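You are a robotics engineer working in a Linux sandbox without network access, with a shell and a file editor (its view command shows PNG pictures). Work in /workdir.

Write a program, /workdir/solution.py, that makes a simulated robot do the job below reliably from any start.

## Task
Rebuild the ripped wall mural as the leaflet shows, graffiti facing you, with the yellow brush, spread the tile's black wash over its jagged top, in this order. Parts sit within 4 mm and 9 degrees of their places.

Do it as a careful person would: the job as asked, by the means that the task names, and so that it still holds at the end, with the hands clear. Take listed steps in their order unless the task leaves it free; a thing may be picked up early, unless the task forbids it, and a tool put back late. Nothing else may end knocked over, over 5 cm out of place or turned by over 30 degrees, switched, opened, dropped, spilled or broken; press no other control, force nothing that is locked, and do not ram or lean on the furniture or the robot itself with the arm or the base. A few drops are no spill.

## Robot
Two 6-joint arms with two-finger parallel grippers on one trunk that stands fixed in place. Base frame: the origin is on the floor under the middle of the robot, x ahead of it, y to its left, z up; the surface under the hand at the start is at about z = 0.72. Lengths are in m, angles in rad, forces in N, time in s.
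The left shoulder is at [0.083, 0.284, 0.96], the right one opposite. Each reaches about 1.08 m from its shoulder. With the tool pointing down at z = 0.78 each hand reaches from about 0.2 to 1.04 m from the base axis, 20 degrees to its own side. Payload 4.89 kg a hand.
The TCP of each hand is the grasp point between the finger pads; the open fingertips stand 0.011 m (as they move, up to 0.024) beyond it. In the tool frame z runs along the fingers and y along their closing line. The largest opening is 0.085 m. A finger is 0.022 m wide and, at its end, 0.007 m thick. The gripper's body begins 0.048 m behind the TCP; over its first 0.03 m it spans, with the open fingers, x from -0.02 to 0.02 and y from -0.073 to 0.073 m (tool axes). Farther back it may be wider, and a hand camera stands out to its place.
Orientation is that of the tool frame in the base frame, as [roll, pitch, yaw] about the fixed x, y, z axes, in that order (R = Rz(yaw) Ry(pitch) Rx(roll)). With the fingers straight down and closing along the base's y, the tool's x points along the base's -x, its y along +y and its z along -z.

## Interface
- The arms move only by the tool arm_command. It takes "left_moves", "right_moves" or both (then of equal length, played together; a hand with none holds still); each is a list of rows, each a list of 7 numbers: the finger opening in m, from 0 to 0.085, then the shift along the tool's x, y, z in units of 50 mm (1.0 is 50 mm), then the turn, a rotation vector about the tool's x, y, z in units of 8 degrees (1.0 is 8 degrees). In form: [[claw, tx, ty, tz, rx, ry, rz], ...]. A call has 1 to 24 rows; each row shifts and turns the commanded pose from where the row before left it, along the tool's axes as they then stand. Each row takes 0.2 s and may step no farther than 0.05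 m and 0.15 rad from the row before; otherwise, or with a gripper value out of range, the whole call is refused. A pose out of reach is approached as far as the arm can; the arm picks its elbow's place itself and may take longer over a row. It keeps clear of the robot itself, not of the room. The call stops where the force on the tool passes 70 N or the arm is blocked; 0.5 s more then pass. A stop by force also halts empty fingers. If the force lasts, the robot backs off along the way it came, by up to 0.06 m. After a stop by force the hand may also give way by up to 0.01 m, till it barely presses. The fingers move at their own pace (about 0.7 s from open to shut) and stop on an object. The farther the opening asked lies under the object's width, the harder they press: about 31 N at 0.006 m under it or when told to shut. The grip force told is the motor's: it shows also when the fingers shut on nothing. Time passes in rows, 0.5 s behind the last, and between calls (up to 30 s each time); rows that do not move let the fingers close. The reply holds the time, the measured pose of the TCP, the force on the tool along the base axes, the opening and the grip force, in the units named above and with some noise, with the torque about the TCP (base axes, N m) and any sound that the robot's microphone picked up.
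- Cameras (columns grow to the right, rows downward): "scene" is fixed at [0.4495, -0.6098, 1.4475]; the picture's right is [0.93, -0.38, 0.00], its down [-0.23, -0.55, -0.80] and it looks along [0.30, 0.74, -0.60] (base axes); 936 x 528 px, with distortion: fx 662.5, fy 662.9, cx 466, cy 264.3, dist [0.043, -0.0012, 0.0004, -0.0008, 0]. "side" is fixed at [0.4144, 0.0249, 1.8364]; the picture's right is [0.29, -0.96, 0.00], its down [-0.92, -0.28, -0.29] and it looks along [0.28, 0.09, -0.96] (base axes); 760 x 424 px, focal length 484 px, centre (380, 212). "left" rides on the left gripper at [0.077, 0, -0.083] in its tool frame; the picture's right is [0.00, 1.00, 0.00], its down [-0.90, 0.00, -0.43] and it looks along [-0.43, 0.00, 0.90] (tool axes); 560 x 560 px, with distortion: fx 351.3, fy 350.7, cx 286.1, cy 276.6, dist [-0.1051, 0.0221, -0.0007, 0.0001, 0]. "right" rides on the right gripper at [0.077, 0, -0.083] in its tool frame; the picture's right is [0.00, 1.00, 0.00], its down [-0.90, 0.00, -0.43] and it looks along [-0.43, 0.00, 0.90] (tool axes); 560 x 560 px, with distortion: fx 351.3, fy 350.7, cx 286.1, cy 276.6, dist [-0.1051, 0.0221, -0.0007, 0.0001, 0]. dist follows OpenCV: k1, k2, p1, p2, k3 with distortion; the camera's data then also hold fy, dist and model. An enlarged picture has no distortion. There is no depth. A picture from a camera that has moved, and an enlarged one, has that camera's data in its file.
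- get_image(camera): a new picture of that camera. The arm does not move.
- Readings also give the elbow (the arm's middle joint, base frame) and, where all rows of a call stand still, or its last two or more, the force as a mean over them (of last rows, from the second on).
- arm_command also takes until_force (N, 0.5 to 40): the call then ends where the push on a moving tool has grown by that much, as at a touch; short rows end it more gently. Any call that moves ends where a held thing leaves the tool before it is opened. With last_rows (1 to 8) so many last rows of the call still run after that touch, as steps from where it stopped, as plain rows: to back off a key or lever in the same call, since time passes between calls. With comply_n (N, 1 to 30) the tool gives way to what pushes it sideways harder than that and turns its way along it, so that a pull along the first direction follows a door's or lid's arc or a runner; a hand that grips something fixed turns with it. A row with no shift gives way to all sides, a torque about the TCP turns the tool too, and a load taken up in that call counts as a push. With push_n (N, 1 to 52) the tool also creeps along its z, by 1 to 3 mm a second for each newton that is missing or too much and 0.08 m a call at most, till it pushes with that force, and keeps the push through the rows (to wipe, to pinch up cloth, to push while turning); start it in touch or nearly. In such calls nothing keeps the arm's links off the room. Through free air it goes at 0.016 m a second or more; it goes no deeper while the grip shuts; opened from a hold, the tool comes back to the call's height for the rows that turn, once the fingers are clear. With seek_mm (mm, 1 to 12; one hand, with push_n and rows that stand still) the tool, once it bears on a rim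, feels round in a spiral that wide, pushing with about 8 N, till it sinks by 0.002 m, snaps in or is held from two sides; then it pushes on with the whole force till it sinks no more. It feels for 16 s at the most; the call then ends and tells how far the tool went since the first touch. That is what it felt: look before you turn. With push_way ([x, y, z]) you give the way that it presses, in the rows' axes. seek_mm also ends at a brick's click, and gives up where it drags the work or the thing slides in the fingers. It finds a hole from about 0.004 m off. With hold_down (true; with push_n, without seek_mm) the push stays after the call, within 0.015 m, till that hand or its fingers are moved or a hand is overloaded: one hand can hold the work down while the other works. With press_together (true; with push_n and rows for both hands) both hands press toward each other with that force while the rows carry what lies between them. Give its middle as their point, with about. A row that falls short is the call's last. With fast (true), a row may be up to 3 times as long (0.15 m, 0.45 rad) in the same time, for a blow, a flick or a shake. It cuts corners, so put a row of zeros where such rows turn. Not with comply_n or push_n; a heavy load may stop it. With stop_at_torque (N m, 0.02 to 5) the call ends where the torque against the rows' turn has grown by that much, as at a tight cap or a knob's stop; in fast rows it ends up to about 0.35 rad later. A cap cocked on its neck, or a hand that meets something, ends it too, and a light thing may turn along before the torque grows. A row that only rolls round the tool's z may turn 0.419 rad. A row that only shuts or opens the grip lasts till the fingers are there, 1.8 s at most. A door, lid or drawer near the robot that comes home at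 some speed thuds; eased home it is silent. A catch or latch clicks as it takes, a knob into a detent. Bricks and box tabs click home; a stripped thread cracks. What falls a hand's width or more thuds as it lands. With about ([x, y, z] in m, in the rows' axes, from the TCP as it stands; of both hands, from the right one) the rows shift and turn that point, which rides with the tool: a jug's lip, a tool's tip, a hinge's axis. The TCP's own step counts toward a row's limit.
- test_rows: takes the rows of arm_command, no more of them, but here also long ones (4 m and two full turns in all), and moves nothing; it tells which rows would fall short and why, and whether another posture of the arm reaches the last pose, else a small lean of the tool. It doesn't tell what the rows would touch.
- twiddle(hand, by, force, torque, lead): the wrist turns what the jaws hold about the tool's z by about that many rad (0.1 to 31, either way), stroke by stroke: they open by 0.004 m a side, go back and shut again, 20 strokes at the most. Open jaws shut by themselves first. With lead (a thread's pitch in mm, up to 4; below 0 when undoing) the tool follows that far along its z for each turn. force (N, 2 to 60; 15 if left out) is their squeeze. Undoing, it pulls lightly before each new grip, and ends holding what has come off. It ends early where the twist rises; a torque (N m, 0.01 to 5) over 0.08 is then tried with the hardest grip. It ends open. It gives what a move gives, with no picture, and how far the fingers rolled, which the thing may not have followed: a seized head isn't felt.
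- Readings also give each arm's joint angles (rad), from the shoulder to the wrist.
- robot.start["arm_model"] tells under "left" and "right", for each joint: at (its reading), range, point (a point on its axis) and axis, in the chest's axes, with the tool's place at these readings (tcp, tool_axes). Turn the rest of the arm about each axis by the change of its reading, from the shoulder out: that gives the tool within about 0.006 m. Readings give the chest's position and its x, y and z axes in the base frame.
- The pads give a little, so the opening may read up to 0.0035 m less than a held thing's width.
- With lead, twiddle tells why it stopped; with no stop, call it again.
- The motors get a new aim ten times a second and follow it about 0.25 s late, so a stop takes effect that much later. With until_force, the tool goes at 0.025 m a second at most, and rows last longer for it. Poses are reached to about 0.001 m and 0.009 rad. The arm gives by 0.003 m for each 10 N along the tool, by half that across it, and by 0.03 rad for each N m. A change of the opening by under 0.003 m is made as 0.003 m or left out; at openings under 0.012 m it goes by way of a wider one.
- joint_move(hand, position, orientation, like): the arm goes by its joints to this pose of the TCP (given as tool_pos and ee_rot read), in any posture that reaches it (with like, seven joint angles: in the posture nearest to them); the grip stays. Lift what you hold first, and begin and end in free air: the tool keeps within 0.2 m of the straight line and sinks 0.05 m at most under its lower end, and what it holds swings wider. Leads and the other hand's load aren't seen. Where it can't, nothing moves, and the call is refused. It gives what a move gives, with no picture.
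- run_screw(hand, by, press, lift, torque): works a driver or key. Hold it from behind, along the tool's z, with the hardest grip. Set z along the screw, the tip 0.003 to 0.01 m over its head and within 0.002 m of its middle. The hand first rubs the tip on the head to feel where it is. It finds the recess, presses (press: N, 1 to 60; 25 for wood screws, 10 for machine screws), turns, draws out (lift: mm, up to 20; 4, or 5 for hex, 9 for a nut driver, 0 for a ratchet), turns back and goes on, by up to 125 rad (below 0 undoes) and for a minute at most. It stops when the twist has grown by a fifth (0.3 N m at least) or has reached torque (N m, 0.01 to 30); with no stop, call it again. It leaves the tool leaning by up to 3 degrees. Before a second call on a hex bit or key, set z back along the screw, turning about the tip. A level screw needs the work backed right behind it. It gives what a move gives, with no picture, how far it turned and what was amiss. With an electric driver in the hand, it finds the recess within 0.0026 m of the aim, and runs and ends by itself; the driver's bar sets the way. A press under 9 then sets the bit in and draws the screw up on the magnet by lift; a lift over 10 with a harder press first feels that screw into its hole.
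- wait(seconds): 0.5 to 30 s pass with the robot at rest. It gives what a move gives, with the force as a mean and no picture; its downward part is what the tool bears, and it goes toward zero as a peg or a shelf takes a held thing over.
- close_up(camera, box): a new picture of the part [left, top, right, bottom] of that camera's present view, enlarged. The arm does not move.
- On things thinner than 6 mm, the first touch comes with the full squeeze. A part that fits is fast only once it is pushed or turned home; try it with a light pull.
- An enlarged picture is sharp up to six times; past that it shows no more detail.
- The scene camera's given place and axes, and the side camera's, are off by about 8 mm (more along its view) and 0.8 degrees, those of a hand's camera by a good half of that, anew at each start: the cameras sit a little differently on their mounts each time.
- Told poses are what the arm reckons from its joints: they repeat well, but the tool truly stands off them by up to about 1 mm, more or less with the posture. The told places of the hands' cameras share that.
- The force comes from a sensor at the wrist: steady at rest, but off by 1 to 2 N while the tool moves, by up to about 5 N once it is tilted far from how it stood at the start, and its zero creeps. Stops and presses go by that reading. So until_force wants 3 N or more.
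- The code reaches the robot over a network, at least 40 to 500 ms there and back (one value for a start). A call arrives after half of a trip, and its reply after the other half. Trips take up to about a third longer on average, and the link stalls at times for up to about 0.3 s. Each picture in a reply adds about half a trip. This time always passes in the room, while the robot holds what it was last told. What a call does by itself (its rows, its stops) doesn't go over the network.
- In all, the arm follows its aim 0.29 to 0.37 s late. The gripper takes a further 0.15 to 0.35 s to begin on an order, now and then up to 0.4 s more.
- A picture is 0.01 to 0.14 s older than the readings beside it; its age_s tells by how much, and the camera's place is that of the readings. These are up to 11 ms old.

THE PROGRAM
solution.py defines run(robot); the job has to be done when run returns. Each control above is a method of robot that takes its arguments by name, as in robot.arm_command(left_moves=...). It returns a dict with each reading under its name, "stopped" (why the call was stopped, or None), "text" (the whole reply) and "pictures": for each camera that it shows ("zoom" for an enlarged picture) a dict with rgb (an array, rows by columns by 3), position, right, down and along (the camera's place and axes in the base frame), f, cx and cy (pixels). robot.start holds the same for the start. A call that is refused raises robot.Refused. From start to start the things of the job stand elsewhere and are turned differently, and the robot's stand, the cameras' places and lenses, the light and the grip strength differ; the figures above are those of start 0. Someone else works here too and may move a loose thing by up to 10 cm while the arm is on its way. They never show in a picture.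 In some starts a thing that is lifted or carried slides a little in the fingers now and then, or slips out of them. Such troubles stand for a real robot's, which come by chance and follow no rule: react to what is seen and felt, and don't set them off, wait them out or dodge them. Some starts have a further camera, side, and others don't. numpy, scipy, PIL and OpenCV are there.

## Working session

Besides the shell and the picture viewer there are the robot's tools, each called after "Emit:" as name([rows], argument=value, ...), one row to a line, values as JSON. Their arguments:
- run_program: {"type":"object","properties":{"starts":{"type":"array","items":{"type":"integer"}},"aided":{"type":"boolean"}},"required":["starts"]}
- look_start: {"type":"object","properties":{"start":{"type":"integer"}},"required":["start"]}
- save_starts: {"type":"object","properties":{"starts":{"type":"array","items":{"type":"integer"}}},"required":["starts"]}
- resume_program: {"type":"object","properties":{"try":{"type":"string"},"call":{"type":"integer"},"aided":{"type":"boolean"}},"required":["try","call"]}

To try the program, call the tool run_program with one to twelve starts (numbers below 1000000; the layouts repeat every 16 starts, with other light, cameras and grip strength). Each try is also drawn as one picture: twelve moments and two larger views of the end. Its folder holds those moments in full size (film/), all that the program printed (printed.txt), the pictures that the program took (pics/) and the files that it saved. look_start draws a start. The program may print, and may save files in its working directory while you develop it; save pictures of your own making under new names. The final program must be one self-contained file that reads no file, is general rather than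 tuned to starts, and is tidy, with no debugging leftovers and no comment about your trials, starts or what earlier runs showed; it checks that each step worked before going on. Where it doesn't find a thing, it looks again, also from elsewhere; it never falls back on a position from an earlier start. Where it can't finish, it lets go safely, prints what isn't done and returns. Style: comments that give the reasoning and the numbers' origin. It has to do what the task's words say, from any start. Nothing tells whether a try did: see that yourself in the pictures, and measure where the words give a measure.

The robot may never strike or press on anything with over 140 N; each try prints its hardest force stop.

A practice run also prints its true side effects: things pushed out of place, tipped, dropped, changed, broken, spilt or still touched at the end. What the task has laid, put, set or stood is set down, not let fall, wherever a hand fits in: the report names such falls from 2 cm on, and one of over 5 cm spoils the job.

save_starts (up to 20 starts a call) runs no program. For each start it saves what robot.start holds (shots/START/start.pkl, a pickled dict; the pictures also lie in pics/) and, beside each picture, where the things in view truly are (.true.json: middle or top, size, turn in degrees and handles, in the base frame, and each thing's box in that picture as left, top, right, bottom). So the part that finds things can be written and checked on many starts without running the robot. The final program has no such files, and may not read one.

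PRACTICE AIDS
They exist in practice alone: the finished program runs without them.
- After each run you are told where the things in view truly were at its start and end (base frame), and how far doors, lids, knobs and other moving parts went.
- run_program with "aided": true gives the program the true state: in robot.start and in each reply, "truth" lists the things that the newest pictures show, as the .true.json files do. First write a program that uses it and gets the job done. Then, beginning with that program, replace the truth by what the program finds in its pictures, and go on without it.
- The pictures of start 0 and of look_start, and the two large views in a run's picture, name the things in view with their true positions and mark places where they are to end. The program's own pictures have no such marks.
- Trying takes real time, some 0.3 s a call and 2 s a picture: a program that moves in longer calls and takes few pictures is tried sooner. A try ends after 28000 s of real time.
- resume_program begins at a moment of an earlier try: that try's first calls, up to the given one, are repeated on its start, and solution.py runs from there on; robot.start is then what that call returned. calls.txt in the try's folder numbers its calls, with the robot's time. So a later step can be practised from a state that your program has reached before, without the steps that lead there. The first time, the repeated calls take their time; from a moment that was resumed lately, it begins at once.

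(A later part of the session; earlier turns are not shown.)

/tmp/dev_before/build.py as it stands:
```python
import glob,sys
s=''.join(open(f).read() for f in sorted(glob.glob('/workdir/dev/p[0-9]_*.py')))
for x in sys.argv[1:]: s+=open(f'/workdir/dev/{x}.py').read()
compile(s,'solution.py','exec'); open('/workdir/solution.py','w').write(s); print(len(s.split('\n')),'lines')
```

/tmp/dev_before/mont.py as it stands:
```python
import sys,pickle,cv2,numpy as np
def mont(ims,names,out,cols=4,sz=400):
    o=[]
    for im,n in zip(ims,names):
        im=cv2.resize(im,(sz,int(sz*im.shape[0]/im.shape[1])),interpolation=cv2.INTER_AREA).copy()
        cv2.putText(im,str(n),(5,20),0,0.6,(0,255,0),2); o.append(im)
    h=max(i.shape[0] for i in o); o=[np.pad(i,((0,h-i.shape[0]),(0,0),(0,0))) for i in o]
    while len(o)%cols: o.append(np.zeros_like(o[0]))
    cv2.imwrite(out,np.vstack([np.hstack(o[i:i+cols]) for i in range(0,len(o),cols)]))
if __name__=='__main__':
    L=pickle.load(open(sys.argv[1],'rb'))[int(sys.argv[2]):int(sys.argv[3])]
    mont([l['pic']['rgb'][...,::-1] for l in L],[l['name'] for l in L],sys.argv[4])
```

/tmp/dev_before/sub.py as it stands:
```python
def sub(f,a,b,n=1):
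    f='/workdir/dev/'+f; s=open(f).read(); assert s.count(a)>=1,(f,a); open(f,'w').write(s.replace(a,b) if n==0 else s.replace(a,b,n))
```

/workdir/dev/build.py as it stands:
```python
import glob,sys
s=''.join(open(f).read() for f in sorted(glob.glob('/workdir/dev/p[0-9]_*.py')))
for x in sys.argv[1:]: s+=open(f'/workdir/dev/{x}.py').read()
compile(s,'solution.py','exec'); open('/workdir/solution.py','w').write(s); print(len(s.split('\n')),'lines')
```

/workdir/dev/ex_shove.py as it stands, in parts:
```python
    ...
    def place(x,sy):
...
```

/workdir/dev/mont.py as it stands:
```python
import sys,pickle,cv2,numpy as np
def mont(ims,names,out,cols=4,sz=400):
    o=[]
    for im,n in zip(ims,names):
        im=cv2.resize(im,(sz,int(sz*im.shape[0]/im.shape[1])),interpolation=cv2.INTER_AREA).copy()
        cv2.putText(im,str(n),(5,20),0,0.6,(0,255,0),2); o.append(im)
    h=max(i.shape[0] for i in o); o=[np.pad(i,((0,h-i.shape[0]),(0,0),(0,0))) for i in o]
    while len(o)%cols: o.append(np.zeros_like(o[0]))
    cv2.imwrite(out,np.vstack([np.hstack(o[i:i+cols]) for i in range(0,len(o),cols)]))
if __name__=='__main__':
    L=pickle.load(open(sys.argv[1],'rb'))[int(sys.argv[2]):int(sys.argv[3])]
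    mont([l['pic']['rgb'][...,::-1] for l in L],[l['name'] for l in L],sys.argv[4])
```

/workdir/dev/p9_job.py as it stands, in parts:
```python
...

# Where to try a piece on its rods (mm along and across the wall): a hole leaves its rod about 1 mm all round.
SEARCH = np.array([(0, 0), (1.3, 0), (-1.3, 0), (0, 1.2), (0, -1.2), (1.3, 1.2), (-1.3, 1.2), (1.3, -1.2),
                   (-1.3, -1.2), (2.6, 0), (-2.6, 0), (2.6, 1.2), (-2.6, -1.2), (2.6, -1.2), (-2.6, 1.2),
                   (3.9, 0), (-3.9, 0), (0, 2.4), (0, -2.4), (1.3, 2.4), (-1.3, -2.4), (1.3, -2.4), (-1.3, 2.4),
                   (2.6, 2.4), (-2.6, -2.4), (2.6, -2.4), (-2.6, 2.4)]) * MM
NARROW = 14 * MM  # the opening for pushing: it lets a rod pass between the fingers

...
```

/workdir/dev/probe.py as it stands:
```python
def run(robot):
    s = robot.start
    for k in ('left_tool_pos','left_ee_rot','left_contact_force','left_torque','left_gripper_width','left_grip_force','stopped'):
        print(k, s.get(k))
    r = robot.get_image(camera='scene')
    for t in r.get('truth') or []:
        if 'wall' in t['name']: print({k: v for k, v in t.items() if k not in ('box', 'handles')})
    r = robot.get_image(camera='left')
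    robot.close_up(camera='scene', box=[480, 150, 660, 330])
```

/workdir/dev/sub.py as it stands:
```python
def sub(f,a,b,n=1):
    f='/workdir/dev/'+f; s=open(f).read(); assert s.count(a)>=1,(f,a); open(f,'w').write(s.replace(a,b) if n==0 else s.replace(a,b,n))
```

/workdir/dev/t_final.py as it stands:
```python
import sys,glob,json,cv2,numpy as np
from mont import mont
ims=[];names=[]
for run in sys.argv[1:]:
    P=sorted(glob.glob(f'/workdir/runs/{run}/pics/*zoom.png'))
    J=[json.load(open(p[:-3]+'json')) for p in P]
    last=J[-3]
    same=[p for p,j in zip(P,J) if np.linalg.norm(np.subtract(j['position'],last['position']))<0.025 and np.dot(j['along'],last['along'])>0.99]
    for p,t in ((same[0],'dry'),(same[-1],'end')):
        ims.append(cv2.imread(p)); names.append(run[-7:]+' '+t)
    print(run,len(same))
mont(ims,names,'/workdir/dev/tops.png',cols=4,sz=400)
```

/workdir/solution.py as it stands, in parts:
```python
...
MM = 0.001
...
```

Emit:
resume_program(try="035_start38", call=296, aided=true)

```text
start 38: the program ran to its end; ended at 786 s after 61 calls; force stops 0; side effects: rip crest is still touched; picture: runs/037_start38/film.png
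truly, at the start (base frame, m): blue wall piece middle [0.908, -0.295, 0.743], turned -120.0 degrees; green wall piece middle [0.768, 0.228, 0.744], turned -97.0 degrees; red wall piece middle [0.869, -0.177, 0.741], turned 97.0 degrees; purple wall piece middle [0.705, 0.081, 0.741], turned 86.0 degrees; yellow wall piece middle [0.9, 0.363, 0.741], turned 55.0 degrees; small wall piece middle [0.781, -0.336, 0.736], turned -6.0 degrees; jagged wall top middle [0.649, 0.263, 0.748], turned -47.0 degrees; yellow brush middle [0.668, -0.066, 0.744], turned -65.0 degrees; wash tile middle [0.65, -0.25, 0.724], turned -87.0 degrees; mould plate middle [0.71, -0.392, 0.75], turned -90.0 degrees; brush rest middle [0.663, -0.058, 0.732], turned -65.0 degrees; mould plate middle [0.71, -0.436, 0.75], turned -90.0 degrees; mould plate middle [0.71, -0.48, 0.75], turned -90.0 degrees; plate holder middle [0.71, -0.48, 0.727], turned -90.0 degrees; mould plate middle [0.71, -0.524, 0.75], turned -90.0 degrees
truly, at the end (base frame, m): blue wall piece middle [0.82, 0.062, 0.763], turned -90.0 degrees; green wall piece middle [0.819, -0.02, 0.764], turned -90.0 degrees; red wall piece middle [0.819, 0.084, 0.799], turned -90.0 degrees; purple wall piece middle [0.819, -0.043, 0.799], turned -90.0 degrees; yellow wall piece middle [0.82, 0.02, 0.799], turned -90.0 degrees; small wall piece middle [0.819, -0.042, 0.836], turned -90.0 degrees; jagged wall top middle [0.821, 0.039, 0.88], turned 90.0 degrees; yellow brush middle [0.668, -0.066, 0.744], turned -65.0 degrees; leaflet middle [1.03, 0.052, 0.853], turned -83.0 degrees; brush rest middle [0.663, -0.058, 0.732], turned -65.0 degrees; wash tile middle [0.65, -0.25, 0.724], turned -87.0 degrees; mould plate middle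 [0.71, -0.48, 0.75], turned -90.0 degrees; mould plate middle [0.71, -0.524, 0.75], turned -90.0 degrees; mould plate middle [0.71, -0.436, 0.75], turned -90.0 degrees; mould plate middle [0.71, -0.568, 0.75], turned -90.0 degrees
(0, 0) at [0.  0.2 0. ] F0 [0.5, 0.6, -1.0] F [0.1, 0.3, 0.0] T [-0.04, -0.04, 0.02] 0.0339 14.2 stopped in row 13  ([0.819, 0.038, 0.873], 90.0, 1)
(0, -1.3) at [-0.6 -1.   0.1] F0 [0.2, -0.4, -1.1] F [0.3, 0.3, 0.7] T [-0.04, 0.02, 0.02] 0.0339 13.9 stopped in row 13  ([0.819, 0.037, 0.873], 90.0, 1)
(0, 1.3) at [  0.2   1.3 -12. ] F0 [0.1, 0.0, -0.6] F [1.2, -0.2, -0.3] T [0.04, 0.17, 0.01] 0.0339 14.2  ([0.82, 0.039, 0.861], 90.0, 0)
(1.2, 0) at [1.  0.1 0. ] F0 [0.5, -0.1, -0.8] F [0.6, -0.3, 1.4] T [0.02, 0.04, 0.02] 0.0339 13.5 stopped in row 13  ([0.82, 0.038, 0.873], 90.0, 0)
(-1.2, 0) at [-1.4  0.   0. ] F0 [0.4, 0.1, -1.1] F [-0.2, 0.4, 0.7] T [-0.05, -0.07, 0.02] 0.0339 14.0 stopped in row 13  ([0.818, 0.038, 0.873], 90.0, 0)
(1.2, -1.3) at [ 1.1 -1.8  0.1] F0 [0.3, 0.2, -0.9] F [0.5, -0.4, 0.3] T [0.04, 0.04, 0.01] 0.0339 13.8 stopped in row 13  ([0.82, 0.036, 0.873], 90.0, 0)
(1.2, 1.3) at [  1.    1.5 -12.2] F0 [0.0, 0.1, -0.8] F [0.3, -0.1, -0.3] T [0.01, 0.03, 0.01] 0.0339 13.9  ([0.82, 0.039, 0.861], 90.0, 0)
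(-1.2, -1.3) at [-1.5 -1.4 -0.1] F0 [0.7, 0.0, -1.1] F [0.3, -0.5, 0.8] T [0.07, 0.02, 0.0] 0.0339 14.1 stopped in row 13  ([0.818, 0.036, 0.873], 90.0, 0)
(-1.2, 1.3) at [-0.2  1.3 -4.2] F0 [0.0, 0.2, -0.7] F [1.9, 0.4, -1.0] T [-0.04, 0.05, 0.03] 0.0339 13.5 stopped in row 16  ([0.819, 0.039, 0.869], 90.0, 0)
(0.6, 0.7) at [ 0.1  1.5 -1.3] F0 [-0.2, -0.2, -1.0] F [1.5, 0.8, -0.6] T [0.02, 0.2, 0.0] 0.0339 13.9 stopped in row 15  ([0.819, 0.039, 0.872], 90.0, 0)
(0.6, 2.0) at [  1.6   2.5 -12.1] F0 [0.0, -0.6, -0.5] F [0.5, -0.7, -0.7] T [0.08, 0.05, 0.01] 0.0339 13.3  ([0.821, 0.04, 0.861], 90.0, 0)
(0, 2.6) at [  0.6   2.6 -12.3] F0 [0.9, 0.0, -0.4] F [0.1, 0.0, -0.1] T [0.01, 0.0, 0.0] 0.0339 13.8  ([0.82, 0.04, 0.861], 90.0, 0)
(1.2, 2.6) at [  0.9   2.6 -12.2] F0 [0.2, -0.5, -0.9] F [0.3, 0.0, -0.1] T [-0.01, 0.01, 0.02] 0.0339 13.8  ([0.82, 0.04, 0.861], 90.0, 0)
(2.4, 0) at [2.2 0.  0.1] F0 [0.1, -0.3, -0.7] F [0.4, -0.6, 0.7] T [0.09, 0.03, 0.01] 0.0339 13.8 stopped in row 13  ([0.822, 0.038, 0.873], 90.0, 0)
(2.4, 1.3) at [ 2.   1.2 -1. ] F0 [0.9, 0.2, -0.4] F [0.0, -0.4, 0.1] T [0.09, 0.04, 0.0] 0.0339 14.1 stopped in row 14  ([0.821, 0.039, 0.872], 90.0, 0)
```

```bash
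cd /workdir && cp solution.py dev/probe2.py && cp dev/final_035.py solution.py && ls runs | tail -2
```

```text
036_start38
037_start38
```

```bash
cd /workdir && cp dev/probe.py solution.py
```

```text
(no output)
```

Emit:
resume_program(try="035_start38", call=326, aided=true)

```text
start 38: the program ran to its end; ended at 760 s after 3 calls; force stops 0; side effects: rip crest is still touched; picture: runs/038_start38/film.png
truly, at the start (base frame, m): blue wall piece middle [0.908, -0.295, 0.743], turned -120.0 degrees; green wall piece middle [0.768, 0.228, 0.744], turned -97.0 degrees; red wall piece middle [0.869, -0.177, 0.741], turned 97.0 degrees; purple wall piece middle [0.705, 0.081, 0.741], turned 86.0 degrees; yellow wall piece middle [0.9, 0.363, 0.741], turned 55.0 degrees; small wall piece middle [0.781, -0.336, 0.736], turned -6.0 degrees; jagged wall top middle [0.649, 0.263, 0.748], turned -47.0 degrees; yellow brush middle [0.668, -0.066, 0.744], turned -65.0 degrees; wash tile middle [0.65, -0.25, 0.724], turned -87.0 degrees; mould plate middle [0.71, -0.392, 0.75], turned -90.0 degrees; brush rest middle [0.663, -0.058, 0.732], turned -65.0 degrees; mould plate middle [0.71, -0.436, 0.75], turned -90.0 degrees; mould plate middle [0.71, -0.48, 0.75], turned -90.0 degrees; plate holder middle [0.71, -0.48, 0.727], turned -90.0 degrees; mould plate middle [0.71, -0.524, 0.75], turned -90.0 degrees
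truly, at the end (base frame, m): blue wall piece middle [0.82, 0.061, 0.763], turned -90.0 degrees; green wall piece middle [0.819, -0.021, 0.764], turned -90.0 degrees; red wall piece middle [0.819, 0.084, 0.799], turned -90.0 degrees; purple wall piece middle [0.819, -0.043, 0.799], turned -90.0 degrees; yellow wall piece middle [0.82, 0.02, 0.799], turned -90.0 degrees; small wall piece middle [0.819, -0.042, 0.836], turned -90.0 degrees; jagged wall top middle [0.82, 0.04, 0.873], turned 90.0 degrees; yellow brush middle [0.668, -0.066, 0.744], turned -65.0 degrees; leaflet middle [1.03, 0.052, 0.853], turned -83.0 degrees; brush rest middle [0.663, -0.058, 0.732], turned -65.0 degrees; wash tile middle [0.65, -0.25, 0.724], turned -87.0 degrees; mould plate middle [0.71, -0.48, 0.75], turned -90.0 degrees; mould plate middle [0.71, -0.524, 0.75], turned -90.0 degrees; mould plate middle [0.71, -0.436, 0.75], turned -90.0 degrees; mould plate middle [0.71, -0.568, 0.75], turned -90.0 degrees
left_tool_pos [0.8198, 0.044, 0.8949]
left_ee_rot [-3.14, 0.005, 1.578]
left_contact_force [0.9, -0.3, 0.0]
left_torque [0.04, 0.09, 0.0]
left_gripper_width 0.0339
left_grip_force 13.8
stopped stopped in row 22 (left hand): the force on the tool changed by as much as was asked; the commanded pose now lies on the row's line, as far along as the tool got
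{'name': 'blue wall piece', 'centre': [0.82, 0.061, 0.763], 'size': [0.091, 0.034, 0.046], 'yaw': -90.0, 'tilt': 0, 'foot_top_z': [0.74, 0.786]}
{'name': 'green wall piece', 'centre': [0.819, -0.021, 0.764], 'size': [0.092, 0.034, 0.048], 'yaw': -90.0, 'tilt': 0, 'foot_top_z': [0.74, 0.788]}
{'name': 'red wall piece', 'centre': [0.819, 0.084, 0.799], 'size': [0.039, 0.034, 0.042], 'yaw': -90.0, 'tilt': 0, 'foot_top_z': [0.778, 0.82]}
{'name': 'purple wall piece', 'centre': [0.819, -0.043, 0.799], 'size': [0.041, 0.034, 0.042], 'yaw': -90.0, 'tilt': 0, 'foot_top_z': [0.778, 0.82]}
{'name': 'yellow wall piece', 'centre': [0.82, 0.02, 0.799], 'size': [0.094, 0.034, 0.042], 'yaw': -90.0, 'tilt': 1, 'foot_top_z': [0.778, 0.821]}
{'name': 'small wall piece', 'centre': [0.819, -0.042, 0.836], 'size': [0.037, 0.034, 0.032], 'yaw': -90.0, 'tilt': 0, 'foot_top_z': [0.82, 0.852]}
{'name': 'jagged wall top', 'centre': [0.82, 0.04, 0.873], 'size': [0.12, 0.034, 0.056], 'yaw': 90.0, 'tilt': 6, 'foot_top_z': [0.839, 0.908]}
```

```bash
cd /workdir && cp dev/final_035.py solution.py && ls runs | tail -2
```

```text
037_start38
038_start38
```

```bash
cd /workdir && cp dev/probe.py solution.py
```

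```text
(no output)
```

Emit:
resume_program(try="035_start38", call=298, aided=true)

```text
start 38: the program ran to its end; ended at 689 s after 3 calls; force stops 0; side effects: rip crest is still touched; picture: runs/039_start38/film.png
truly, at the start (base frame, m): blue wall piece middle [0.908, -0.295, 0.743], turned -120.0 degrees; green wall piece middle [0.768, 0.228, 0.744], turned -97.0 degrees; red wall piece middle [0.869, -0.177, 0.741], turned 97.0 degrees; purple wall piece middle [0.705, 0.081, 0.741], turned 86.0 degrees; yellow wall piece middle [0.9, 0.363, 0.741], turned 55.0 degrees; small wall piece middle [0.781, -0.336, 0.736], turned -6.0 degrees; jagged wall top middle [0.649, 0.263, 0.748], turned -47.0 degrees; yellow brush middle [0.668, -0.066, 0.744], turned -65.0 degrees; wash tile middle [0.65, -0.25, 0.724], turned -87.0 degrees; mould plate middle [0.71, -0.392, 0.75], turned -90.0 degrees; brush rest middle [0.663, -0.058, 0.732], turned -65.0 degrees; mould plate middle [0.71, -0.436, 0.75], turned -90.0 degrees; mould plate middle [0.71, -0.48, 0.75], turned -90.0 degrees; plate holder middle [0.71, -0.48, 0.727], turned -90.0 degrees; mould plate middle [0.71, -0.524, 0.75], turned -90.0 degrees
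truly, at the end (base frame, m): blue wall piece middle [0.82, 0.062, 0.763], turned -90.0 degrees; green wall piece middle [0.819, -0.02, 0.764], turned -90.0 degrees; red wall piece middle [0.819, 0.084, 0.799], turned -90.0 degrees; purple wall piece middle [0.819, -0.043, 0.799], turned -90.0 degrees; yellow wall piece middle [0.82, 0.02, 0.799], turned -90.0 degrees; small wall piece middle [0.819, -0.041, 0.836], turned -90.0 degrees; jagged wall top middle [0.819, 0.036, 0.887], turned 90.0 degrees; yellow brush middle [0.668, -0.066, 0.744], turned -65.0 degrees; leaflet middle [1.03, 0.052, 0.853], turned -83.0 degrees; brush rest middle [0.663, -0.058, 0.732], turned -65.0 degrees; wash tile middle [0.65, -0.25, 0.724], turned -87.0 degrees; mould plate middle [0.71, -0.48, 0.75], turned -90.0 degrees; mould plate middle [0.71, -0.524, 0.75], turned -90.0 degrees; mould plate middle [0.71, -0.436, 0.75], turned -90.0 degrees; mould plate middle [0.71, -0.568, 0.75], turned -90.0 degrees
left_tool_pos [0.819, 0.0395, 0.9088]
left_ee_rot [-3.14, 0.005, 1.578]
left_contact_force [0.7, 0.3, -1.6]
left_torque [-0.04, 0.07, -0.01]
left_gripper_width 0.0339
left_grip_force 13.8
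stopped None
{'name': 'blue wall piece', 'centre': [0.82, 0.062, 0.763], 'size': [0.091, 0.034, 0.046], 'yaw': -90.0, 'tilt': 0, 'foot_top_z': [0.74, 0.786]}
{'name': 'green wall piece', 'centre': [0.819, -0.02, 0.764], 'size': [0.092, 0.034, 0.048], 'yaw': -90.0, 'tilt': 0, 'foot_top_z': [0.74, 0.788]}
{'name': 'red wall piece', 'centre': [0.819, 0.084, 0.799], 'size': [0.039, 0.034, 0.042], 'yaw': -90.0, 'tilt': 0, 'foot_top_z': [0.778, 0.82]}
{'name': 'purple wall piece', 'centre': [0.819, -0.043, 0.799], 'size': [0.041, 0.034, 0.042], 'yaw': -90.0, 'tilt': 0, 'foot_top_z': [0.778, 0.82]}
{'name': 'yellow wall piece', 'centre': [0.82, 0.02, 0.799], 'size': [0.094, 0.034, 0.042], 'yaw': -90.0, 'tilt': 1, 'foot_top_z': [0.778, 0.821]}
{'name': 'small wall piece', 'centre': [0.819, -0.041, 0.836], 'size': [0.037, 0.034, 0.032], 'yaw': -90.0, 'tilt': 0, 'foot_top_z': [0.82, 0.852]}
{'name': 'jagged wall top', 'centre': [0.819, 0.036, 0.887], 'size': [0.12, 0.034, 0.056], 'yaw': 90.0, 'tilt': 1, 'foot_top_z': [0.858, 0.915]}
```

Emit:
resume_program(try="035_start38", call=299, aided=true)

```text
start 38: the program ran to its end; ended at 694 s after 3 calls; force stops 0; side effects: rip crest is still touched; picture: runs/040_start38/film.png
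truly, at the start (base frame, m): blue wall piece middle [0.908, -0.295, 0.743], turned -120.0 degrees; green wall piece middle [0.768, 0.228, 0.744], turned -97.0 degrees; red wall piece middle [0.869, -0.177, 0.741], turned 97.0 degrees; purple wall piece middle [0.705, 0.081, 0.741], turned 86.0 degrees; yellow wall piece middle [0.9, 0.363, 0.741], turned 55.0 degrees; small wall piece middle [0.781, -0.336, 0.736], turned -6.0 degrees; jagged wall top middle [0.649, 0.263, 0.748], turned -47.0 degrees; yellow brush middle [0.668, -0.066, 0.744], turned -65.0 degrees; wash tile middle [0.65, -0.25, 0.724], turned -87.0 degrees; mould plate middle [0.71, -0.392, 0.75], turned -90.0 degrees; brush rest middle [0.663, -0.058, 0.732], turned -65.0 degrees; mould plate middle [0.71, -0.436, 0.75], turned -90.0 degrees; mould plate middle [0.71, -0.48, 0.75], turned -90.0 degrees; plate holder middle [0.71, -0.48, 0.727], turned -90.0 degrees; mould plate middle [0.71, -0.524, 0.75], turned -90.0 degrees
truly, at the end (base frame, m): blue wall piece middle [0.82, 0.061, 0.763], turned -90.0 degrees; green wall piece middle [0.819, -0.02, 0.764], turned -90.0 degrees; red wall piece middle [0.819, 0.084, 0.799], turned -90.0 degrees; purple wall piece middle [0.819, -0.043, 0.799], turned -90.0 degrees; yellow wall piece middle [0.82, 0.02, 0.799], turned -90.0 degrees; small wall piece middle [0.819, -0.042, 0.836], turned -90.0 degrees; jagged wall top middle [0.819, 0.037, 0.875], turned 90.0 degrees; yellow brush middle [0.668, -0.066, 0.744], turned -65.0 degrees; leaflet middle [1.03, 0.052, 0.853], turned -83.0 degrees; brush rest middle [0.663, -0.058, 0.732], turned -65.0 degrees; wash tile middle [0.65, -0.25, 0.724], turned -87.0 degrees; mould plate middle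 [0.71, -0.48, 0.75], turned -90.0 degrees; mould plate middle [0.71, -0.524, 0.75], turned -90.0 degrees; mould plate middle [0.71, -0.436, 0.75], turned -90.0 degrees; mould plate middle [0.71, -0.568, 0.75], turned -90.0 degrees
left_tool_pos [0.8191, 0.0402, 0.8963]
left_ee_rot [-3.14, 0.005, 1.578]
left_contact_force [0.5, 0.0, -0.1]
left_torque [0.01, 0.05, 0.01]
left_gripper_width 0.0339
left_grip_force 13.8
stopped stopped in row 19 (left hand): the force on the tool changed by as much as was asked; the commanded pose now lies on the row's line, as far along as the tool got
{'name': 'blue wall piece', 'centre': [0.82, 0.061, 0.763], 'size': [0.091, 0.034, 0.046], 'yaw': -90.0, 'tilt': 0, 'foot_top_z': [0.74, 0.786]}
{'name': 'green wall piece', 'centre': [0.819, -0.02, 0.764], 'size': [0.092, 0.034, 0.048], 'yaw': -90.0, 'tilt': 0, 'foot_top_z': [0.74, 0.788]}
{'name': 'red wall piece', 'centre': [0.819, 0.084, 0.799], 'size': [0.039, 0.034, 0.042], 'yaw': -90.0, 'tilt': 0, 'foot_top_z': [0.778, 0.82]}
{'name': 'purple wall piece', 'centre': [0.819, -0.043, 0.799], 'size': [0.041, 0.034, 0.042], 'yaw': -90.0, 'tilt': 1, 'foot_top_z': [0.778, 0.821]}
{'name': 'yellow wall piece', 'centre': [0.82, 0.02, 0.799], 'size': [0.094, 0.034, 0.042], 'yaw': -90.0, 'tilt': 1, 'foot_top_z': [0.778, 0.821]}
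{'name': 'small wall piece', 'centre': [0.819, -0.042, 0.836], 'size': [0.037, 0.034, 0.032], 'yaw': -90.0, 'tilt': 1, 'foot_top_z': [0.82, 0.853]}
{'name': 'jagged wall top', 'centre': [0.819, 0.037, 0.875], 'size': [0.12, 0.034, 0.056], 'yaw': 90.0, 'tilt': 6, 'foot_top_z': [0.841, 0.908]}
```

```bash
cd /workdir && cp dev/final_035.py solution.py && ls runs | tail -2
```

```text
039_start38
040_start38
```

```bash
cd /workdir/dev && python3 - <<'E'
from sub import sub
sub('p9_job.py','''# Where to try a piece on its rods (mm along and across the wall): a hole leaves its rod about 1 mm all round.
SEARCH = np.array([(0, 0), (1.3, 0), (-1.3, 0), (0, 1.2), (0, -1.2), (1.3, 1.2), (-1.3, 1.2), (1.3, -1.2),
                   (-1.3, -1.2), (2.6, 0), (-2.6, 0), (2.6, 1.2), (-2.6, -1.2), (2.6, -1.2), (-2.6, 1.2),
                   (3.9, 0), (-3.9, 0), (0, 2.4), (0, -2.4), (1.3, 2.4), (-1.3, -2.4), (1.3, -2.4), (-1.3, 2.4),
                   (2.6, 2.4), (-2.6, -2.4), (2.6, -2.4), (-2.6, 2.4)]) * MM
''','''# Where to try a piece on its rods, along and across the wall: a hole leaves its rod about 1 mm all round.
# Near places come first, and left before right: 2.5 mm to the right of the jagged top, the small piece's
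# corner stands higher than the rods, and a touch that far from the pads would turn the top between them.
SEARCH = np.array(sorted(product(np.arange(-3, 4) * 1.3, np.arange(-2, 3) * 1.2),
                         key=lambda place: np.hypot(place[0] + 0.5, place[1]))[:30]) * MM
''')
E
cd /workdir && python3 dev/build.py && awk 'length>120' solution.py | wc -l && python3 -c "
import solution as s; print((s.SEARCH*1000).round(1).tolist())" && rm -rf __pycache__ && diff solution.py dev/final_035.py
```

```text
1868 lines
0
[[0.0, 0.0], [-1.3, 0.0], [0.0, -1.2], [0.0, 1.2], [-1.3, -1.2], [-1.3, 1.2], [1.3, 0.0], [-2.6, 0.0], [1.3, -1.2], [1.3, 1.2], [-2.6, -1.2], [-2.6, 1.2], [0.0, -2.4], [0.0, 2.4], [-1.3, -2.4], [-1.3, 2.4], [1.3, -2.4], [1.3, 2.4], [2.6, 0.0], [-2.6, -2.4], [-2.6, 2.4], [2.6, -1.2], [2.6, 1.2], [-3.9, 0.0], [-3.9, -1.2], [-3.9, 1.2], [2.6, -2.4], [2.6, 2.4], [-3.9, -2.4], [-3.9, 2.4]]
1458,1462c1458,1462
< # Where to try a piece on its rods, along and across the wall: a hole leaves its rod about 1 mm all round.
< # Near places come first, and left before right: 2.5 mm to the right of the jagged top, the small piece's
< # corner stands higher than the rods, and a touch that far from the pads would turn the top between them.
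< SEARCH = np.array(sorted(product(np.arange(-3, 4) * 1.3, np.arange(-2, 3) * 1.2),
<                          key=lambda place: np.hypot(place[0] + 0.5, place[1]))[:30]) * MM
---
> # Where to try a piece on its rods (mm along and across the wall): a hole leaves its rod about 1 mm all round.
> SEARCH = np.array([(0, 0), (1.3, 0), (-1.3, 0), (0, 1.2), (0, -1.2), (1.3, 1.2), (-1.3, 1.2), (1.3, -1.2),
>                    (-1.3, -1.2), (2.6, 0), (-2.6, 0), (2.6, 1.2), (-2.6, -1.2), (2.6, -1.2), (-2.6, 1.2),
>                    (3.9, 0), (-3.9, 0), (0, 2.4), (0, -2.4), (1.3, 2.4), (-1.3, -2.4), (1.3, -2.4), (-1.3, 2.4),
>                    (2.6, 2.4), (-2.6, -2.4), (2.6, -2.4), (-2.6, 2.4)]) * MM
```

```bash
cd /workdir/dev && python3 - <<'E'
from sub import sub
sub('p9_job.py','''SEARCH = np.array(sorted(product(np.arange(-3, 4) * 1.3, np.arange(-2, 3) * 1.2),
                         key=lambda place: np.hypot(place[0] + 0.5, place[1]))[:30]) * MM
''','''SEARCH = np.array(sorted(product(np.arange(-2, 3) * 1.3, np.arange(-2, 3) * 1.2),
                         key=lambda place: np.hypot(place[0] + 0.5, place[1]))) * MM
''')
E
cd /workdir && python3 dev/build.py && python3 -B -c "
import solution as s; print((s.SEARCH*1000).round(1).tolist())" && cp solution.py dev/final_041.py && grep -c "Spy\|truth" solution.py
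```

```text
1868 lines
[[0.0, 0.0], [-1.3, 0.0], [0.0, -1.2], [0.0, 1.2], [-1.3, -1.2], [-1.3, 1.2], [1.3, 0.0], [-2.6, 0.0], [1.3, -1.2], [1.3, 1.2], [-2.6, -1.2], [-2.6, 1.2], [0.0, -2.4], [0.0, 2.4], [-1.3, -2.4], [-1.3, 2.4], [1.3, -2.4], [1.3, 2.4], [2.6, 0.0], [-2.6, -2.4], [-2.6, 2.4], [2.6, -1.2], [2.6, 1.2], [2.6, -2.4], [2.6, 2.4]]
0
```

Emit:
run_program(starts=[42,43,44,45,46,47,48,49,50,54])

```text
start 42: the program ran to its end; ended at 973 s after 389 calls; force stops 0; side effects: none; picture: runs/041_start42/film.png
truly, at the start (base frame, m): blue wall piece middle [0.872, 0.128, 0.743], turned 83.0 degrees; green wall piece middle [0.716, 0.248, 0.744], turned -82.0 degrees; red wall piece middle [0.644, 0.17, 0.741], turned -36.0 degrees; purple wall piece middle [0.795, 0.254, 0.741], turned 2.0 degrees; yellow wall piece middle [0.642, 0.394, 0.741], turned -81.0 degrees; small wall piece middle [0.717, -0.16, 0.736], turned 25.0 degrees; jagged wall top middle [0.612, 0.277, 0.748], turned 28.0 degrees; yellow brush middle [0.635, -0.001, 0.744], turned -90.0 degrees; brush rest middle [0.635, 0.009, 0.732], turned -90.0 degrees; wash tile middle [0.6, -0.2, 0.724], turned -87.0 degrees; mould plate middle [0.66, -0.342, 0.75], turned -90.0 degrees; mould plate middle [0.66, -0.386, 0.75], turned -90.0 degrees
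truly, at the end (base frame, m): blue wall piece middle [0.769, 0.111, 0.763], turned -90.0 degrees; green wall piece middle [0.769, 0.03, 0.764], turned -90.0 degrees; red wall piece middle [0.77, 0.134, 0.799], turned -90.0 degrees; purple wall piece middle [0.77, 0.008, 0.799], turned -90.0 degrees; yellow wall piece middle [0.77, 0.071, 0.799], turned -90.0 degrees; small wall piece middle [0.77, 0.009, 0.836], turned -90.0 degrees; jagged wall top middle [0.77, 0.089, 0.848], turned 89.0 degrees; yellow brush middle [0.633, -0.001, 0.744], turned -90.0 degrees; mould plate middle [0.66, -0.518, 0.75], turned -90.0 degrees; mould plate middle [0.66, -0.474, 0.75], turned -90.0 degrees; mould plate middle [0.66, -0.43, 0.75], turned -90.0 degrees; mould plate middle [0.66, -0.386, 0.75], turned -90.0 degrees; plate holder middle [0.66, -0.43, 0.727], turned -90.0 degrees; mould plate middle [0.66, -0.342, 0.75], turned -90.0 degrees
the jagged top is not where it was seen; looking again
The mural is rebuilt and its top is washed.

start 43: the program ran to its end; ended at 1063 s after 401 calls; force stops 0; side effects: none; picture: runs/041_start43/film.png
truly, at the start (base frame, m): blue wall piece middle [0.839, -0.18, 0.743], turned -156.0 degrees; green wall piece middle [0.668, 0.194, 0.744], turned -113.0 degrees; red wall piece middle [0.657, -0.146, 0.741], turned -112.0 degrees; purple wall piece middle [0.607, -0.011, 0.741], turned 47.0 degrees; yellow wall piece middle [0.808, 0.203, 0.741], turned -24.0 degrees; small wall piece middle [0.816, -0.296, 0.736], turned -73.0 degrees; jagged wall top middle [0.689, 0.371, 0.748], turned -177.0 degrees; yellow brush middle [0.678, 0.009, 0.744], turned -99.0 degrees; wash tile middle [0.65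, -0.25, 0.724], turned -87.0 degrees; mould plate middle [0.71, -0.392, 0.75], turned -90.0 degrees; mould plate middle [0.71, -0.436, 0.75], turned -90.0 degrees; mould plate middle [0.71, -0.48, 0.75], turned -90.0 degrees; brush rest middle [0.68, 0.019, 0.732], turned -99.0 degrees; plate holder middle [0.71, -0.48, 0.727], turned -90.0 degrees; mould plate middle [0.71, -0.524, 0.75], turned -90.0 degrees; mould side middle [0.826, -0.48, 0.756], turned -90.0 degrees
truly, at the end (base frame, m): blue wall piece middle [0.82, 0.061, 0.763], turned -90.0 degrees; green wall piece middle [0.82, -0.02, 0.764], turned -90.0 degrees; red wall piece middle [0.82, 0.084, 0.799], turned -90.0 degrees; purple wall piece middle [0.821, -0.042, 0.799], turned -90.0 degrees; yellow wall piece middle [0.821, 0.021, 0.799], turned -90.0 degrees; small wall piece middle [0.82, -0.042, 0.836], turned -90.0 degrees; jagged wall top middle [0.82, 0.039, 0.848], turned 89.0 degrees; yellow brush middle [0.678, 0.009, 0.744], turned -99.0 degrees; mould plate middle [0.71, -0.48, 0.75], turned -90.0 degrees; mould plate middle [0.71, -0.524, 0.75], turned -90.0 degrees; mould plate middle [0.71, -0.436, 0.75], turned -90.0 degrees; mould plate middle [0.71, -0.568, 0.75], turned -90.0 degrees
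the red piece is not in the fingers any more; looking again
The mural is rebuilt and its top is washed.

start 44: the program ran to its end; ended at 1355 s after 578 calls; force stops 0; side effects: none; picture: runs/041_start44/film.png
truly, at the start (base frame, m): blue wall piece middle [0.925, -0.117, 0.743], turned 96.0 degrees; green wall piece middle [0.808, 0.314, 0.744], turned -109.0 degrees; red wall piece middle [0.854, -0.254, 0.741], turned 14.0 degrees; purple wall piece middle [0.982, 0.3, 0.741], turned 174.0 degrees; yellow wall piece middle [0.652, 0.305, 0.741], turned -162.0 degrees; small wall piece middle [0.746, -0.024, 0.736], turned -34.0 degrees; jagged wall top middle [0.628, 0.198, 0.748], turned -138.0 degrees; yellow brush middle [0.665, 0.003, 0.744], turned -81.0 degrees; wash tile middle [0.65, -0.2, 0.724], turned -87.0 degrees; mould plate middle [0.71, -0.342, 0.75], turned -90.0 degrees; mould plate middle [0.71, -0.386, 0.75], turned -90.0 degrees; mould plate middle [0.71, -0.43, 0.75], turned -90.0 degrees; brush rest middle [0.664, 0.013, 0.732], turned -81.0 degrees; plate holder middle [0.71, -0.43, 0.727], turned -90.0 degrees; mould plate middle [0.71, -0.474, 0.75], turned -90.0 degrees
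truly, at the end (base frame, m): blue wall piece middle [0.819, 0.111, 0.763], turned -90.0 degrees; green wall piece middle [0.821, 0.03, 0.764], turned -90.0 degrees; red wall piece middle [0.821, 0.134, 0.799], turned -90.0 degrees; purple wall piece middle [0.819, 0.008, 0.799], turned -90.0 degrees; yellow wall piece middle [0.82, 0.071, 0.799], turned -91.0 degrees; small wall piece middle [0.82, 0.009, 0.836], turned -90.0 degrees; jagged wall top middle [0.82, 0.089, 0.848], turned 89.0 degrees; yellow brush middle [0.667, 0.001, 0.744], turned -81.0 degrees; mould plate middle [0.71, -0.518, 0.75], turned -90.0 degrees; mould plate middle [0.71, -0.474, 0.75], turned -90.0 degrees; mould plate middle [0.71, -0.43, 0.75], turned -90.0 degrees
the purple piece is not where it was seen; looking again
no hand got at the purple piece; looking again
no hand got at the purple piece; looking again
the brush has shifted in the fingers; looking again
The mural is rebuilt and its top is washed.

start 45: the program ran to its end; ended at 1063 s after 406 calls; force stops 0; side effects: none; picture: runs/041_start45/film.png
truly, at the start (base frame, m): blue wall piece middle [0.86, -0.188, 0.743], turned -60.0 degrees; green wall piece middle [0.736, 0.241, 0.744], turned -74.0 degrees; red wall piece middle [0.858, 0.014, 0.741], turned 51.0 degrees; purple wall piece middle [0.834, 0.307, 0.741], turned 8.0 degrees; yellow wall piece middle [0.992, 0.394, 0.741], turned 12.0 degrees; small wall piece middle [0.783, -0.206, 0.736], turned -10.0 degrees; jagged wall top middle [0.624, 0.258, 0.748], turned -46.0 degrees; yellow brush middle [0.624, 0.051, 0.744], turned -99.0 degrees; wash tile middle [0.6, -0.25, 0.724], turned -87.0 degrees; mould plate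 middle [0.66, -0.392, 0.75], turned -90.0 degrees; mould plate middle [0.66, -0.436, 0.75], turned -90.0 degrees; mould plate middle [0.66, -0.48, 0.75], turned -90.0 degrees; plate holder middle [0.66, -0.48, 0.727], turned -90.0 degrees
truly, at the end (base frame, m): blue wall piece middle [0.77, 0.06, 0.763], turned -90.0 degrees; green wall piece middle [0.771, -0.021, 0.764], turned -90.0 degrees; red wall piece middle [0.771, 0.083, 0.799], turned -90.0 degrees; purple wall piece middle [0.771, -0.043, 0.799], turned -90.0 degrees; yellow wall piece middle [0.77, 0.02, 0.799], turned -90.0 degrees; small wall piece middle [0.77, -0.042, 0.836], turned -91.0 degrees; jagged wall top middle [0.77, 0.04, 0.848], turned 90.0 degrees; yellow brush middle [0.626, 0.05, 0.744], turned -100.0 degrees; mould plate middle [0.66, -0.48, 0.75], turned -90.0 degrees; mould plate middle [0.66, -0.524, 0.75], turned -90.0 degrees; mould plate middle [0.66, -0.436, 0.75], turned -90.0 degrees; mould plate middle [0.66, -0.568, 0.75], turned -90.0 degrees; mould plate middle [0.66, -0.392, 0.75], turned -90.0 degrees; plate holder middle [0.66, -0.48, 0.727], turned -90.0 degrees
the jagged top is not where it was seen; looking again
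The mural is rebuilt and its top is washed.

start 46: the program ran to its end; ended at 1017 s after 405 calls; force stops 0; side effects: none; picture: runs/041_start46/film.png
truly, at the start (base frame, m): blue wall piece middle [0.926, 0.099, 0.743], turned -94.0 degrees; green wall piece middle [0.699, 0.369, 0.744], turned -82.0 degrees; red wall piece middle [0.6, 0.158, 0.741], turned -140.0 degrees; purple wall piece middle [0.915, 0.391, 0.741], turned -1.0 degrees; yellow wall piece middle [0.986, 0.511, 0.741], turned -75.0 degrees; small wall piece middle [0.792, 0.014, 0.736], turned 19.0 degrees; jagged wall top middle [0.942, 0.288, 0.748], turned 89.0 degrees; yellow brush middle [0.702, 0.165, 0.744], turned -61.0 degrees; wash tile middle [0.65, -0.05, 0.724], turned -87.0 degrees; mould plate middle [0.71, -0.192, 0.75], turned -90.0 degrees; mould plate middle [0.71, -0.236, 0.75], turned -90.0 degrees; mould plate middle [0.71, -0.28, 0.75], turned -90.0 degrees
truly, at the end (base frame, m): blue wall piece middle [0.82, 0.261, 0.763], turned -90.0 degrees; green wall piece middle [0.82, 0.18, 0.764], turned -90.0 degrees; red wall piece middle [0.82, 0.284, 0.799], turned -90.0 degrees; purple wall piece middle [0.819, 0.158, 0.799], turned -90.0 degrees; yellow wall piece middle [0.821, 0.221, 0.799], turned -90.0 degrees; small wall piece middle [0.819, 0.16, 0.836], turned -90.0 degrees; jagged wall top middle [0.82, 0.24, 0.848], turned 90.0 degrees; yellow brush middle [0.702, 0.167, 0.744], turned -61.0 degrees
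the small piece is not in the fingers any more; looking again
The mural is rebuilt and its top is washed.

start 47: the program ran to its end; ended at 999 s after 394 calls; force stops 0; side effects: none; picture: runs/041_start47/film.png
truly, at the start (base frame, m): blue wall piece middle [0.873, -0.088, 0.743], turned 35.0 degrees; green wall piece middle [0.809, 0.356, 0.744], turned -114.0 degrees; red wall piece middle [0.778, -0.181, 0.741], turned -131.0 degrees; purple wall piece middle [1.033, 0.316, 0.741], turned -42.0 degrees; yellow wall piece middle [0.696, 0.168, 0.741], turned -84.0 degrees; small wall piece middle [0.78, -0.088, 0.736], turned 74.0 degrees; jagged wall top middle [0.663, 0.275, 0.748], turned 23.0 degrees; yellow brush middle [0.629, 0.08, 0.744], turned -93.0 degrees; mould plate middle [0.71, -0.292, 0.75], turned -90.0 degrees; mould plate middle [0.71, -0.336, 0.75], turned -90.0 degrees; mould plate middle [0.71, -0.38, 0.75], turned -90.0 degrees; wash tile middle [0.65, -0.15, 0.724], turned -87.0 degrees; mould plate middle [0.71, -0.424, 0.75], turned -90.0 degrees; plate holder middle [0.71, -0.38, 0.727], turned -90.0 degrees; mould side middle [0.826, -0.38, 0.756], turned -90.0 degrees; mould plate middle [0.71, -0.468, 0.75], turned -90.0 degrees
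truly, at the end (base frame, m): blue wall piece middle [0.819, 0.16, 0.763], turned -90.0 degrees; green wall piece middle [0.819, 0.079, 0.764], turned -90.0 degrees; red wall piece middle [0.82, 0.183, 0.799], turned -90.0 degrees; purple wall piece middle [0.82, 0.057, 0.799], turned -90.0 degrees; yellow wall piece middle [0.82, 0.12, 0.799], turned -90.0 degrees; small wall piece middle [0.82, 0.058, 0.836], turned -90.0 degrees; jagged wall top middle [0.82, 0.139, 0.848], turned 89.0 degrees; yellow brush middle [0.631, 0.076, 0.744], turned -93.0 degrees; mould plate middle [0.71, -0.468, 0.75], turned -90.0 degrees; mould plate middle [0.71, -0.424, 0.75], turned -90.0 degrees
the red piece is not where it was seen; looking again
The mural is rebuilt and its top is washed.

start 48: the program ran to its end; ended at 1043 s after 431 calls; force stops 0; side effects: none; picture: runs/041_start48/film.png
truly, at the start (base frame, m): blue wall piece middle [0.794, -0.175, 0.743], turned -102.0 degrees; green wall piece middle [0.799, 0.329, 0.744], turned -120.0 degrees; red wall piece middle [0.727, 0.179, 0.741], turned -86.0 degrees; purple wall piece middle [0.641, 0.205, 0.741], turned -171.0 degrees; yellow wall piece middle [0.891, 0.487, 0.741], turned 83.0 degrees; small wall piece middle [0.977, -0.193, 0.736], turned 72.0 degrees; jagged wall top middle [0.67, 0.357, 0.748], turned 4.0 degrees; yellow brush middle [0.642, 0.015, 0.744], turned -125.0 degrees; brush rest middle [0.648, 0.023, 0.732], turned -125.0 degrees; wash tile middle [0.65, -0.2, 0.724], turned -87.0 degrees; mould plate middle [0.71, -0.342, 0.75], turned -90.0 degrees; mould plate middle [0.71, -0.386, 0.75], turned -90.0 degrees
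truly, at the end (base frame, m): blue wall piece middle [0.821, 0.11, 0.763], turned -90.0 degrees; green wall piece middle [0.82, 0.03, 0.764], turned -90.0 degrees; red wall piece middle [0.821, 0.134, 0.799], turned -90.0 degrees; purple wall piece middle [0.821, 0.008, 0.799], turned -90.0 degrees; yellow wall piece middle [0.821, 0.07, 0.799], turned -90.0 degrees; small wall piece middle [0.819, 0.009, 0.836], turned -90.0 degrees; jagged wall top middle [0.82, 0.089, 0.848], turned 89.0 degrees; yellow brush middle [0.641, 0.013, 0.744], turned -127.0 degrees; mould plate middle [0.71, -0.518, 0.75], turned -90.0 degrees; mould plate middle [0.71, -0.474, 0.75], turned -90.0 degrees; mould plate middle [0.71, -0.43, 0.75], turned -90.0 degrees
The mural is rebuilt and its top is washed.

start 49: the program ran to its end; ended at 915 s after 372 calls; force stops 0; side effects: none; picture: runs/041_start49/film.png
truly, at the start (base frame, m): blue wall piece middle [0.805, -0.185, 0.743], turned -2.0 degrees; green wall piece middle [0.742, 0.169, 0.744], turned -125.0 degrees; red wall piece middle [0.731, -0.051, 0.741], turned -111.0 degrees; purple wall piece middle [0.659, 0.211, 0.741], turned -175.0 degrees; yellow wall piece middle [0.871, 0.213, 0.741], turned 47.0 degrees; small wall piece middle [0.828, -0.246, 0.736], turned -52.0 degrees; jagged wall top middle [0.825, 0.362, 0.748], turned 85.0 degrees; yellow brush middle [0.628, 0.052, 0.744], turned -72.0 degrees; wash tile middle [0.65, -0.25, 0.724], turned -87.0 degrees; brush rest middle [0.625, 0.061, 0.732], turned -72.0 degrees; mould plate middle [0.71, -0.392, 0.75], turned -90.0 degrees; mould plate middle [0.71, -0.436, 0.75], turned -90.0 degrees
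truly, at the end (base frame, m): blue wall piece middle [0.819, 0.06, 0.763], turned -90.0 degrees; green wall piece middle [0.82, -0.02, 0.764], turned -90.0 degrees; red wall piece middle [0.821, 0.083, 0.799], turned -90.0 degrees; purple wall piece middle [0.819, -0.043, 0.799], turned -90.0 degrees; yellow wall piece middle [0.82, 0.02, 0.799], turned -90.0 degrees; small wall piece middle [0.82, -0.041, 0.836], turned -90.0 degrees; jagged wall top middle [0.82, 0.039, 0.848], turned 89.0 degrees; yellow brush middle [0.63, 0.051, 0.744], turned -71.0 degrees; mould plate middle [0.71, -0.48, 0.75], turned -90.0 degrees; mould plate middle [0.71, -0.524, 0.75], turned -90.0 degrees; mould plate middle [0.71, -0.436, 0.75], turned -90.0 degrees; mould plate middle [0.71, -0.568, 0.75], turned -90.0 degrees; mould plate middle [0.71, -0.392, 0.75], turned -90.0 degrees
The mural is rebuilt and its top is washed.

start 50: the program ran to its end; ended at 996 s after 435 calls; force stops 0; side effects: none; picture: runs/041_start50/film.png
truly, at the start (base frame, m): blue wall piece middle [0.925, -0.197, 0.743], turned -94.0 degrees; green wall piece middle [0.785, 0.237, 0.744], turned -111.0 degrees; red wall piece middle [0.623, 0.145, 0.741], turned -174.0 degrees; purple wall piece middle [0.876, 0.182, 0.741], turned -147.0 degrees; yellow wall piece middle [0.89, 0.352, 0.741], turned 37.0 degrees; small wall piece middle [0.922, 0.076, 0.736], turned -65.0 degrees; jagged wall top middle [0.66, 0.279, 0.748], turned -128.0 degrees; yellow brush middle [0.661, -0.052, 0.744], turned -53.0 degrees; wash tile middle [0.65, -0.25, 0.724], turned -87.0 degrees; brush rest middle [0.655, -0.045, 0.732], turned -53.0 degrees
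truly, at the end (base frame, m): blue wall piece middle [0.82, 0.06, 0.763], turned -90.0 degrees; green wall piece middle [0.82, -0.02, 0.764], turned -90.0 degrees; red wall piece middle [0.82, 0.084, 0.799], turned -90.0 degrees; purple wall piece middle [0.821, -0.043, 0.799], turned -90.0 degrees; yellow wall piece middle [0.82, 0.02, 0.799], turned -90.0 degrees; small wall piece middle [0.821, -0.041, 0.836], turned -89.0 degrees; jagged wall top middle [0.82, 0.039, 0.848], turned 91.0 degrees; yellow brush middle [0.663, -0.055, 0.744], turned -54.0 degrees; mould plate middle [0.71, -0.48, 0.75], turned -90.0 degrees; mould plate middle [0.71, -0.524, 0.75], turned -90.0 degrees; mould plate middle [0.71, -0.436, 0.75], turned -90.0 degrees; mould plate middle [0.71, -0.568, 0.75], turned -90.0 degrees
the purple piece is not in the fingers any more; looking again
the brush has shifted in the fingers; looking again
The mural is rebuilt and its top is washed.

start 54: the program ran to its end; ended at 1117 s after 470 calls; force stops 0; side effects: none; picture: runs/041_start54/film.png
truly, at the start (base frame, m): blue wall piece middle [0.908, -0.295, 0.743], turned -120.0 degrees; green wall piece middle [0.768, 0.228, 0.744], turned -97.0 degrees; red wall piece middle [0.869, -0.177, 0.741], turned 97.0 degrees; purple wall piece middle [0.705, 0.081, 0.741], turned 86.0 degrees; yellow wall piece middle [0.9, 0.363, 0.741], turned 55.0 degrees; small wall piece middle [0.781, -0.336, 0.736], turned -6.0 degrees; jagged wall top middle [0.649, 0.263, 0.748], turned -47.0 degrees; yellow brush middle [0.668, -0.066, 0.744], turned -65.0 degrees; wash tile middle [0.65, -0.25, 0.724], turned -87.0 degrees; brush rest middle [0.663, -0.058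, 0.732], turned -65.0 degrees; mould plate middle [0.71, -0.392, 0.75], turned -90.0 degrees; mould plate middle [0.71, -0.436, 0.75], turned -90.0 degrees
truly, at the end (base frame, m): blue wall piece middle [0.819, 0.06, 0.763], turned -90.0 degrees; green wall piece middle [0.82, -0.021, 0.764], turned -90.0 degrees; red wall piece middle [0.819, 0.083, 0.799], turned -90.0 degrees; purple wall piece middle [0.819, -0.043, 0.799], turned -90.0 degrees; yellow wall piece middle [0.82, 0.02, 0.799], turned -90.0 degrees; small wall piece middle [0.82, -0.042, 0.836], turned -90.0 degrees; jagged wall top middle [0.82, 0.039, 0.848], turned 90.0 degrees; yellow brush middle [0.669, -0.067, 0.744], turned -65.0 degrees; mould plate middle [0.71, -0.48, 0.75], turned -90.0 degrees; mould plate middle [0.71, -0.524, 0.75], turned -90.0 degrees; mould plate middle [0.71, -0.436, 0.75], turned -90.0 degrees; mould plate middle [0.71, -0.568, 0.75], turned -90.0 degrees
the green piece is not where it was seen; looking again
the green piece is not where it was seen; looking again
the green piece is not where it was seen; looking again
The mural is rebuilt and its top is washed.
```

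```bash
cd /workdir/dev && sed -i 's/<0.025 and np.dot(j\[.along.\],last\[.along.\])>0.99/<0.04 and np.dot(j["along"],last["along"])>0.96/' t_final.py && python3 t_final.py $(ls ../runs | grep ^041_)
```

```text
041_start42 3
041_start43 3
041_start44 3
041_start45 3
041_start46 3
041_start47 3
041_start48 3
041_start49 3
041_start50 3
041_start54 3
```

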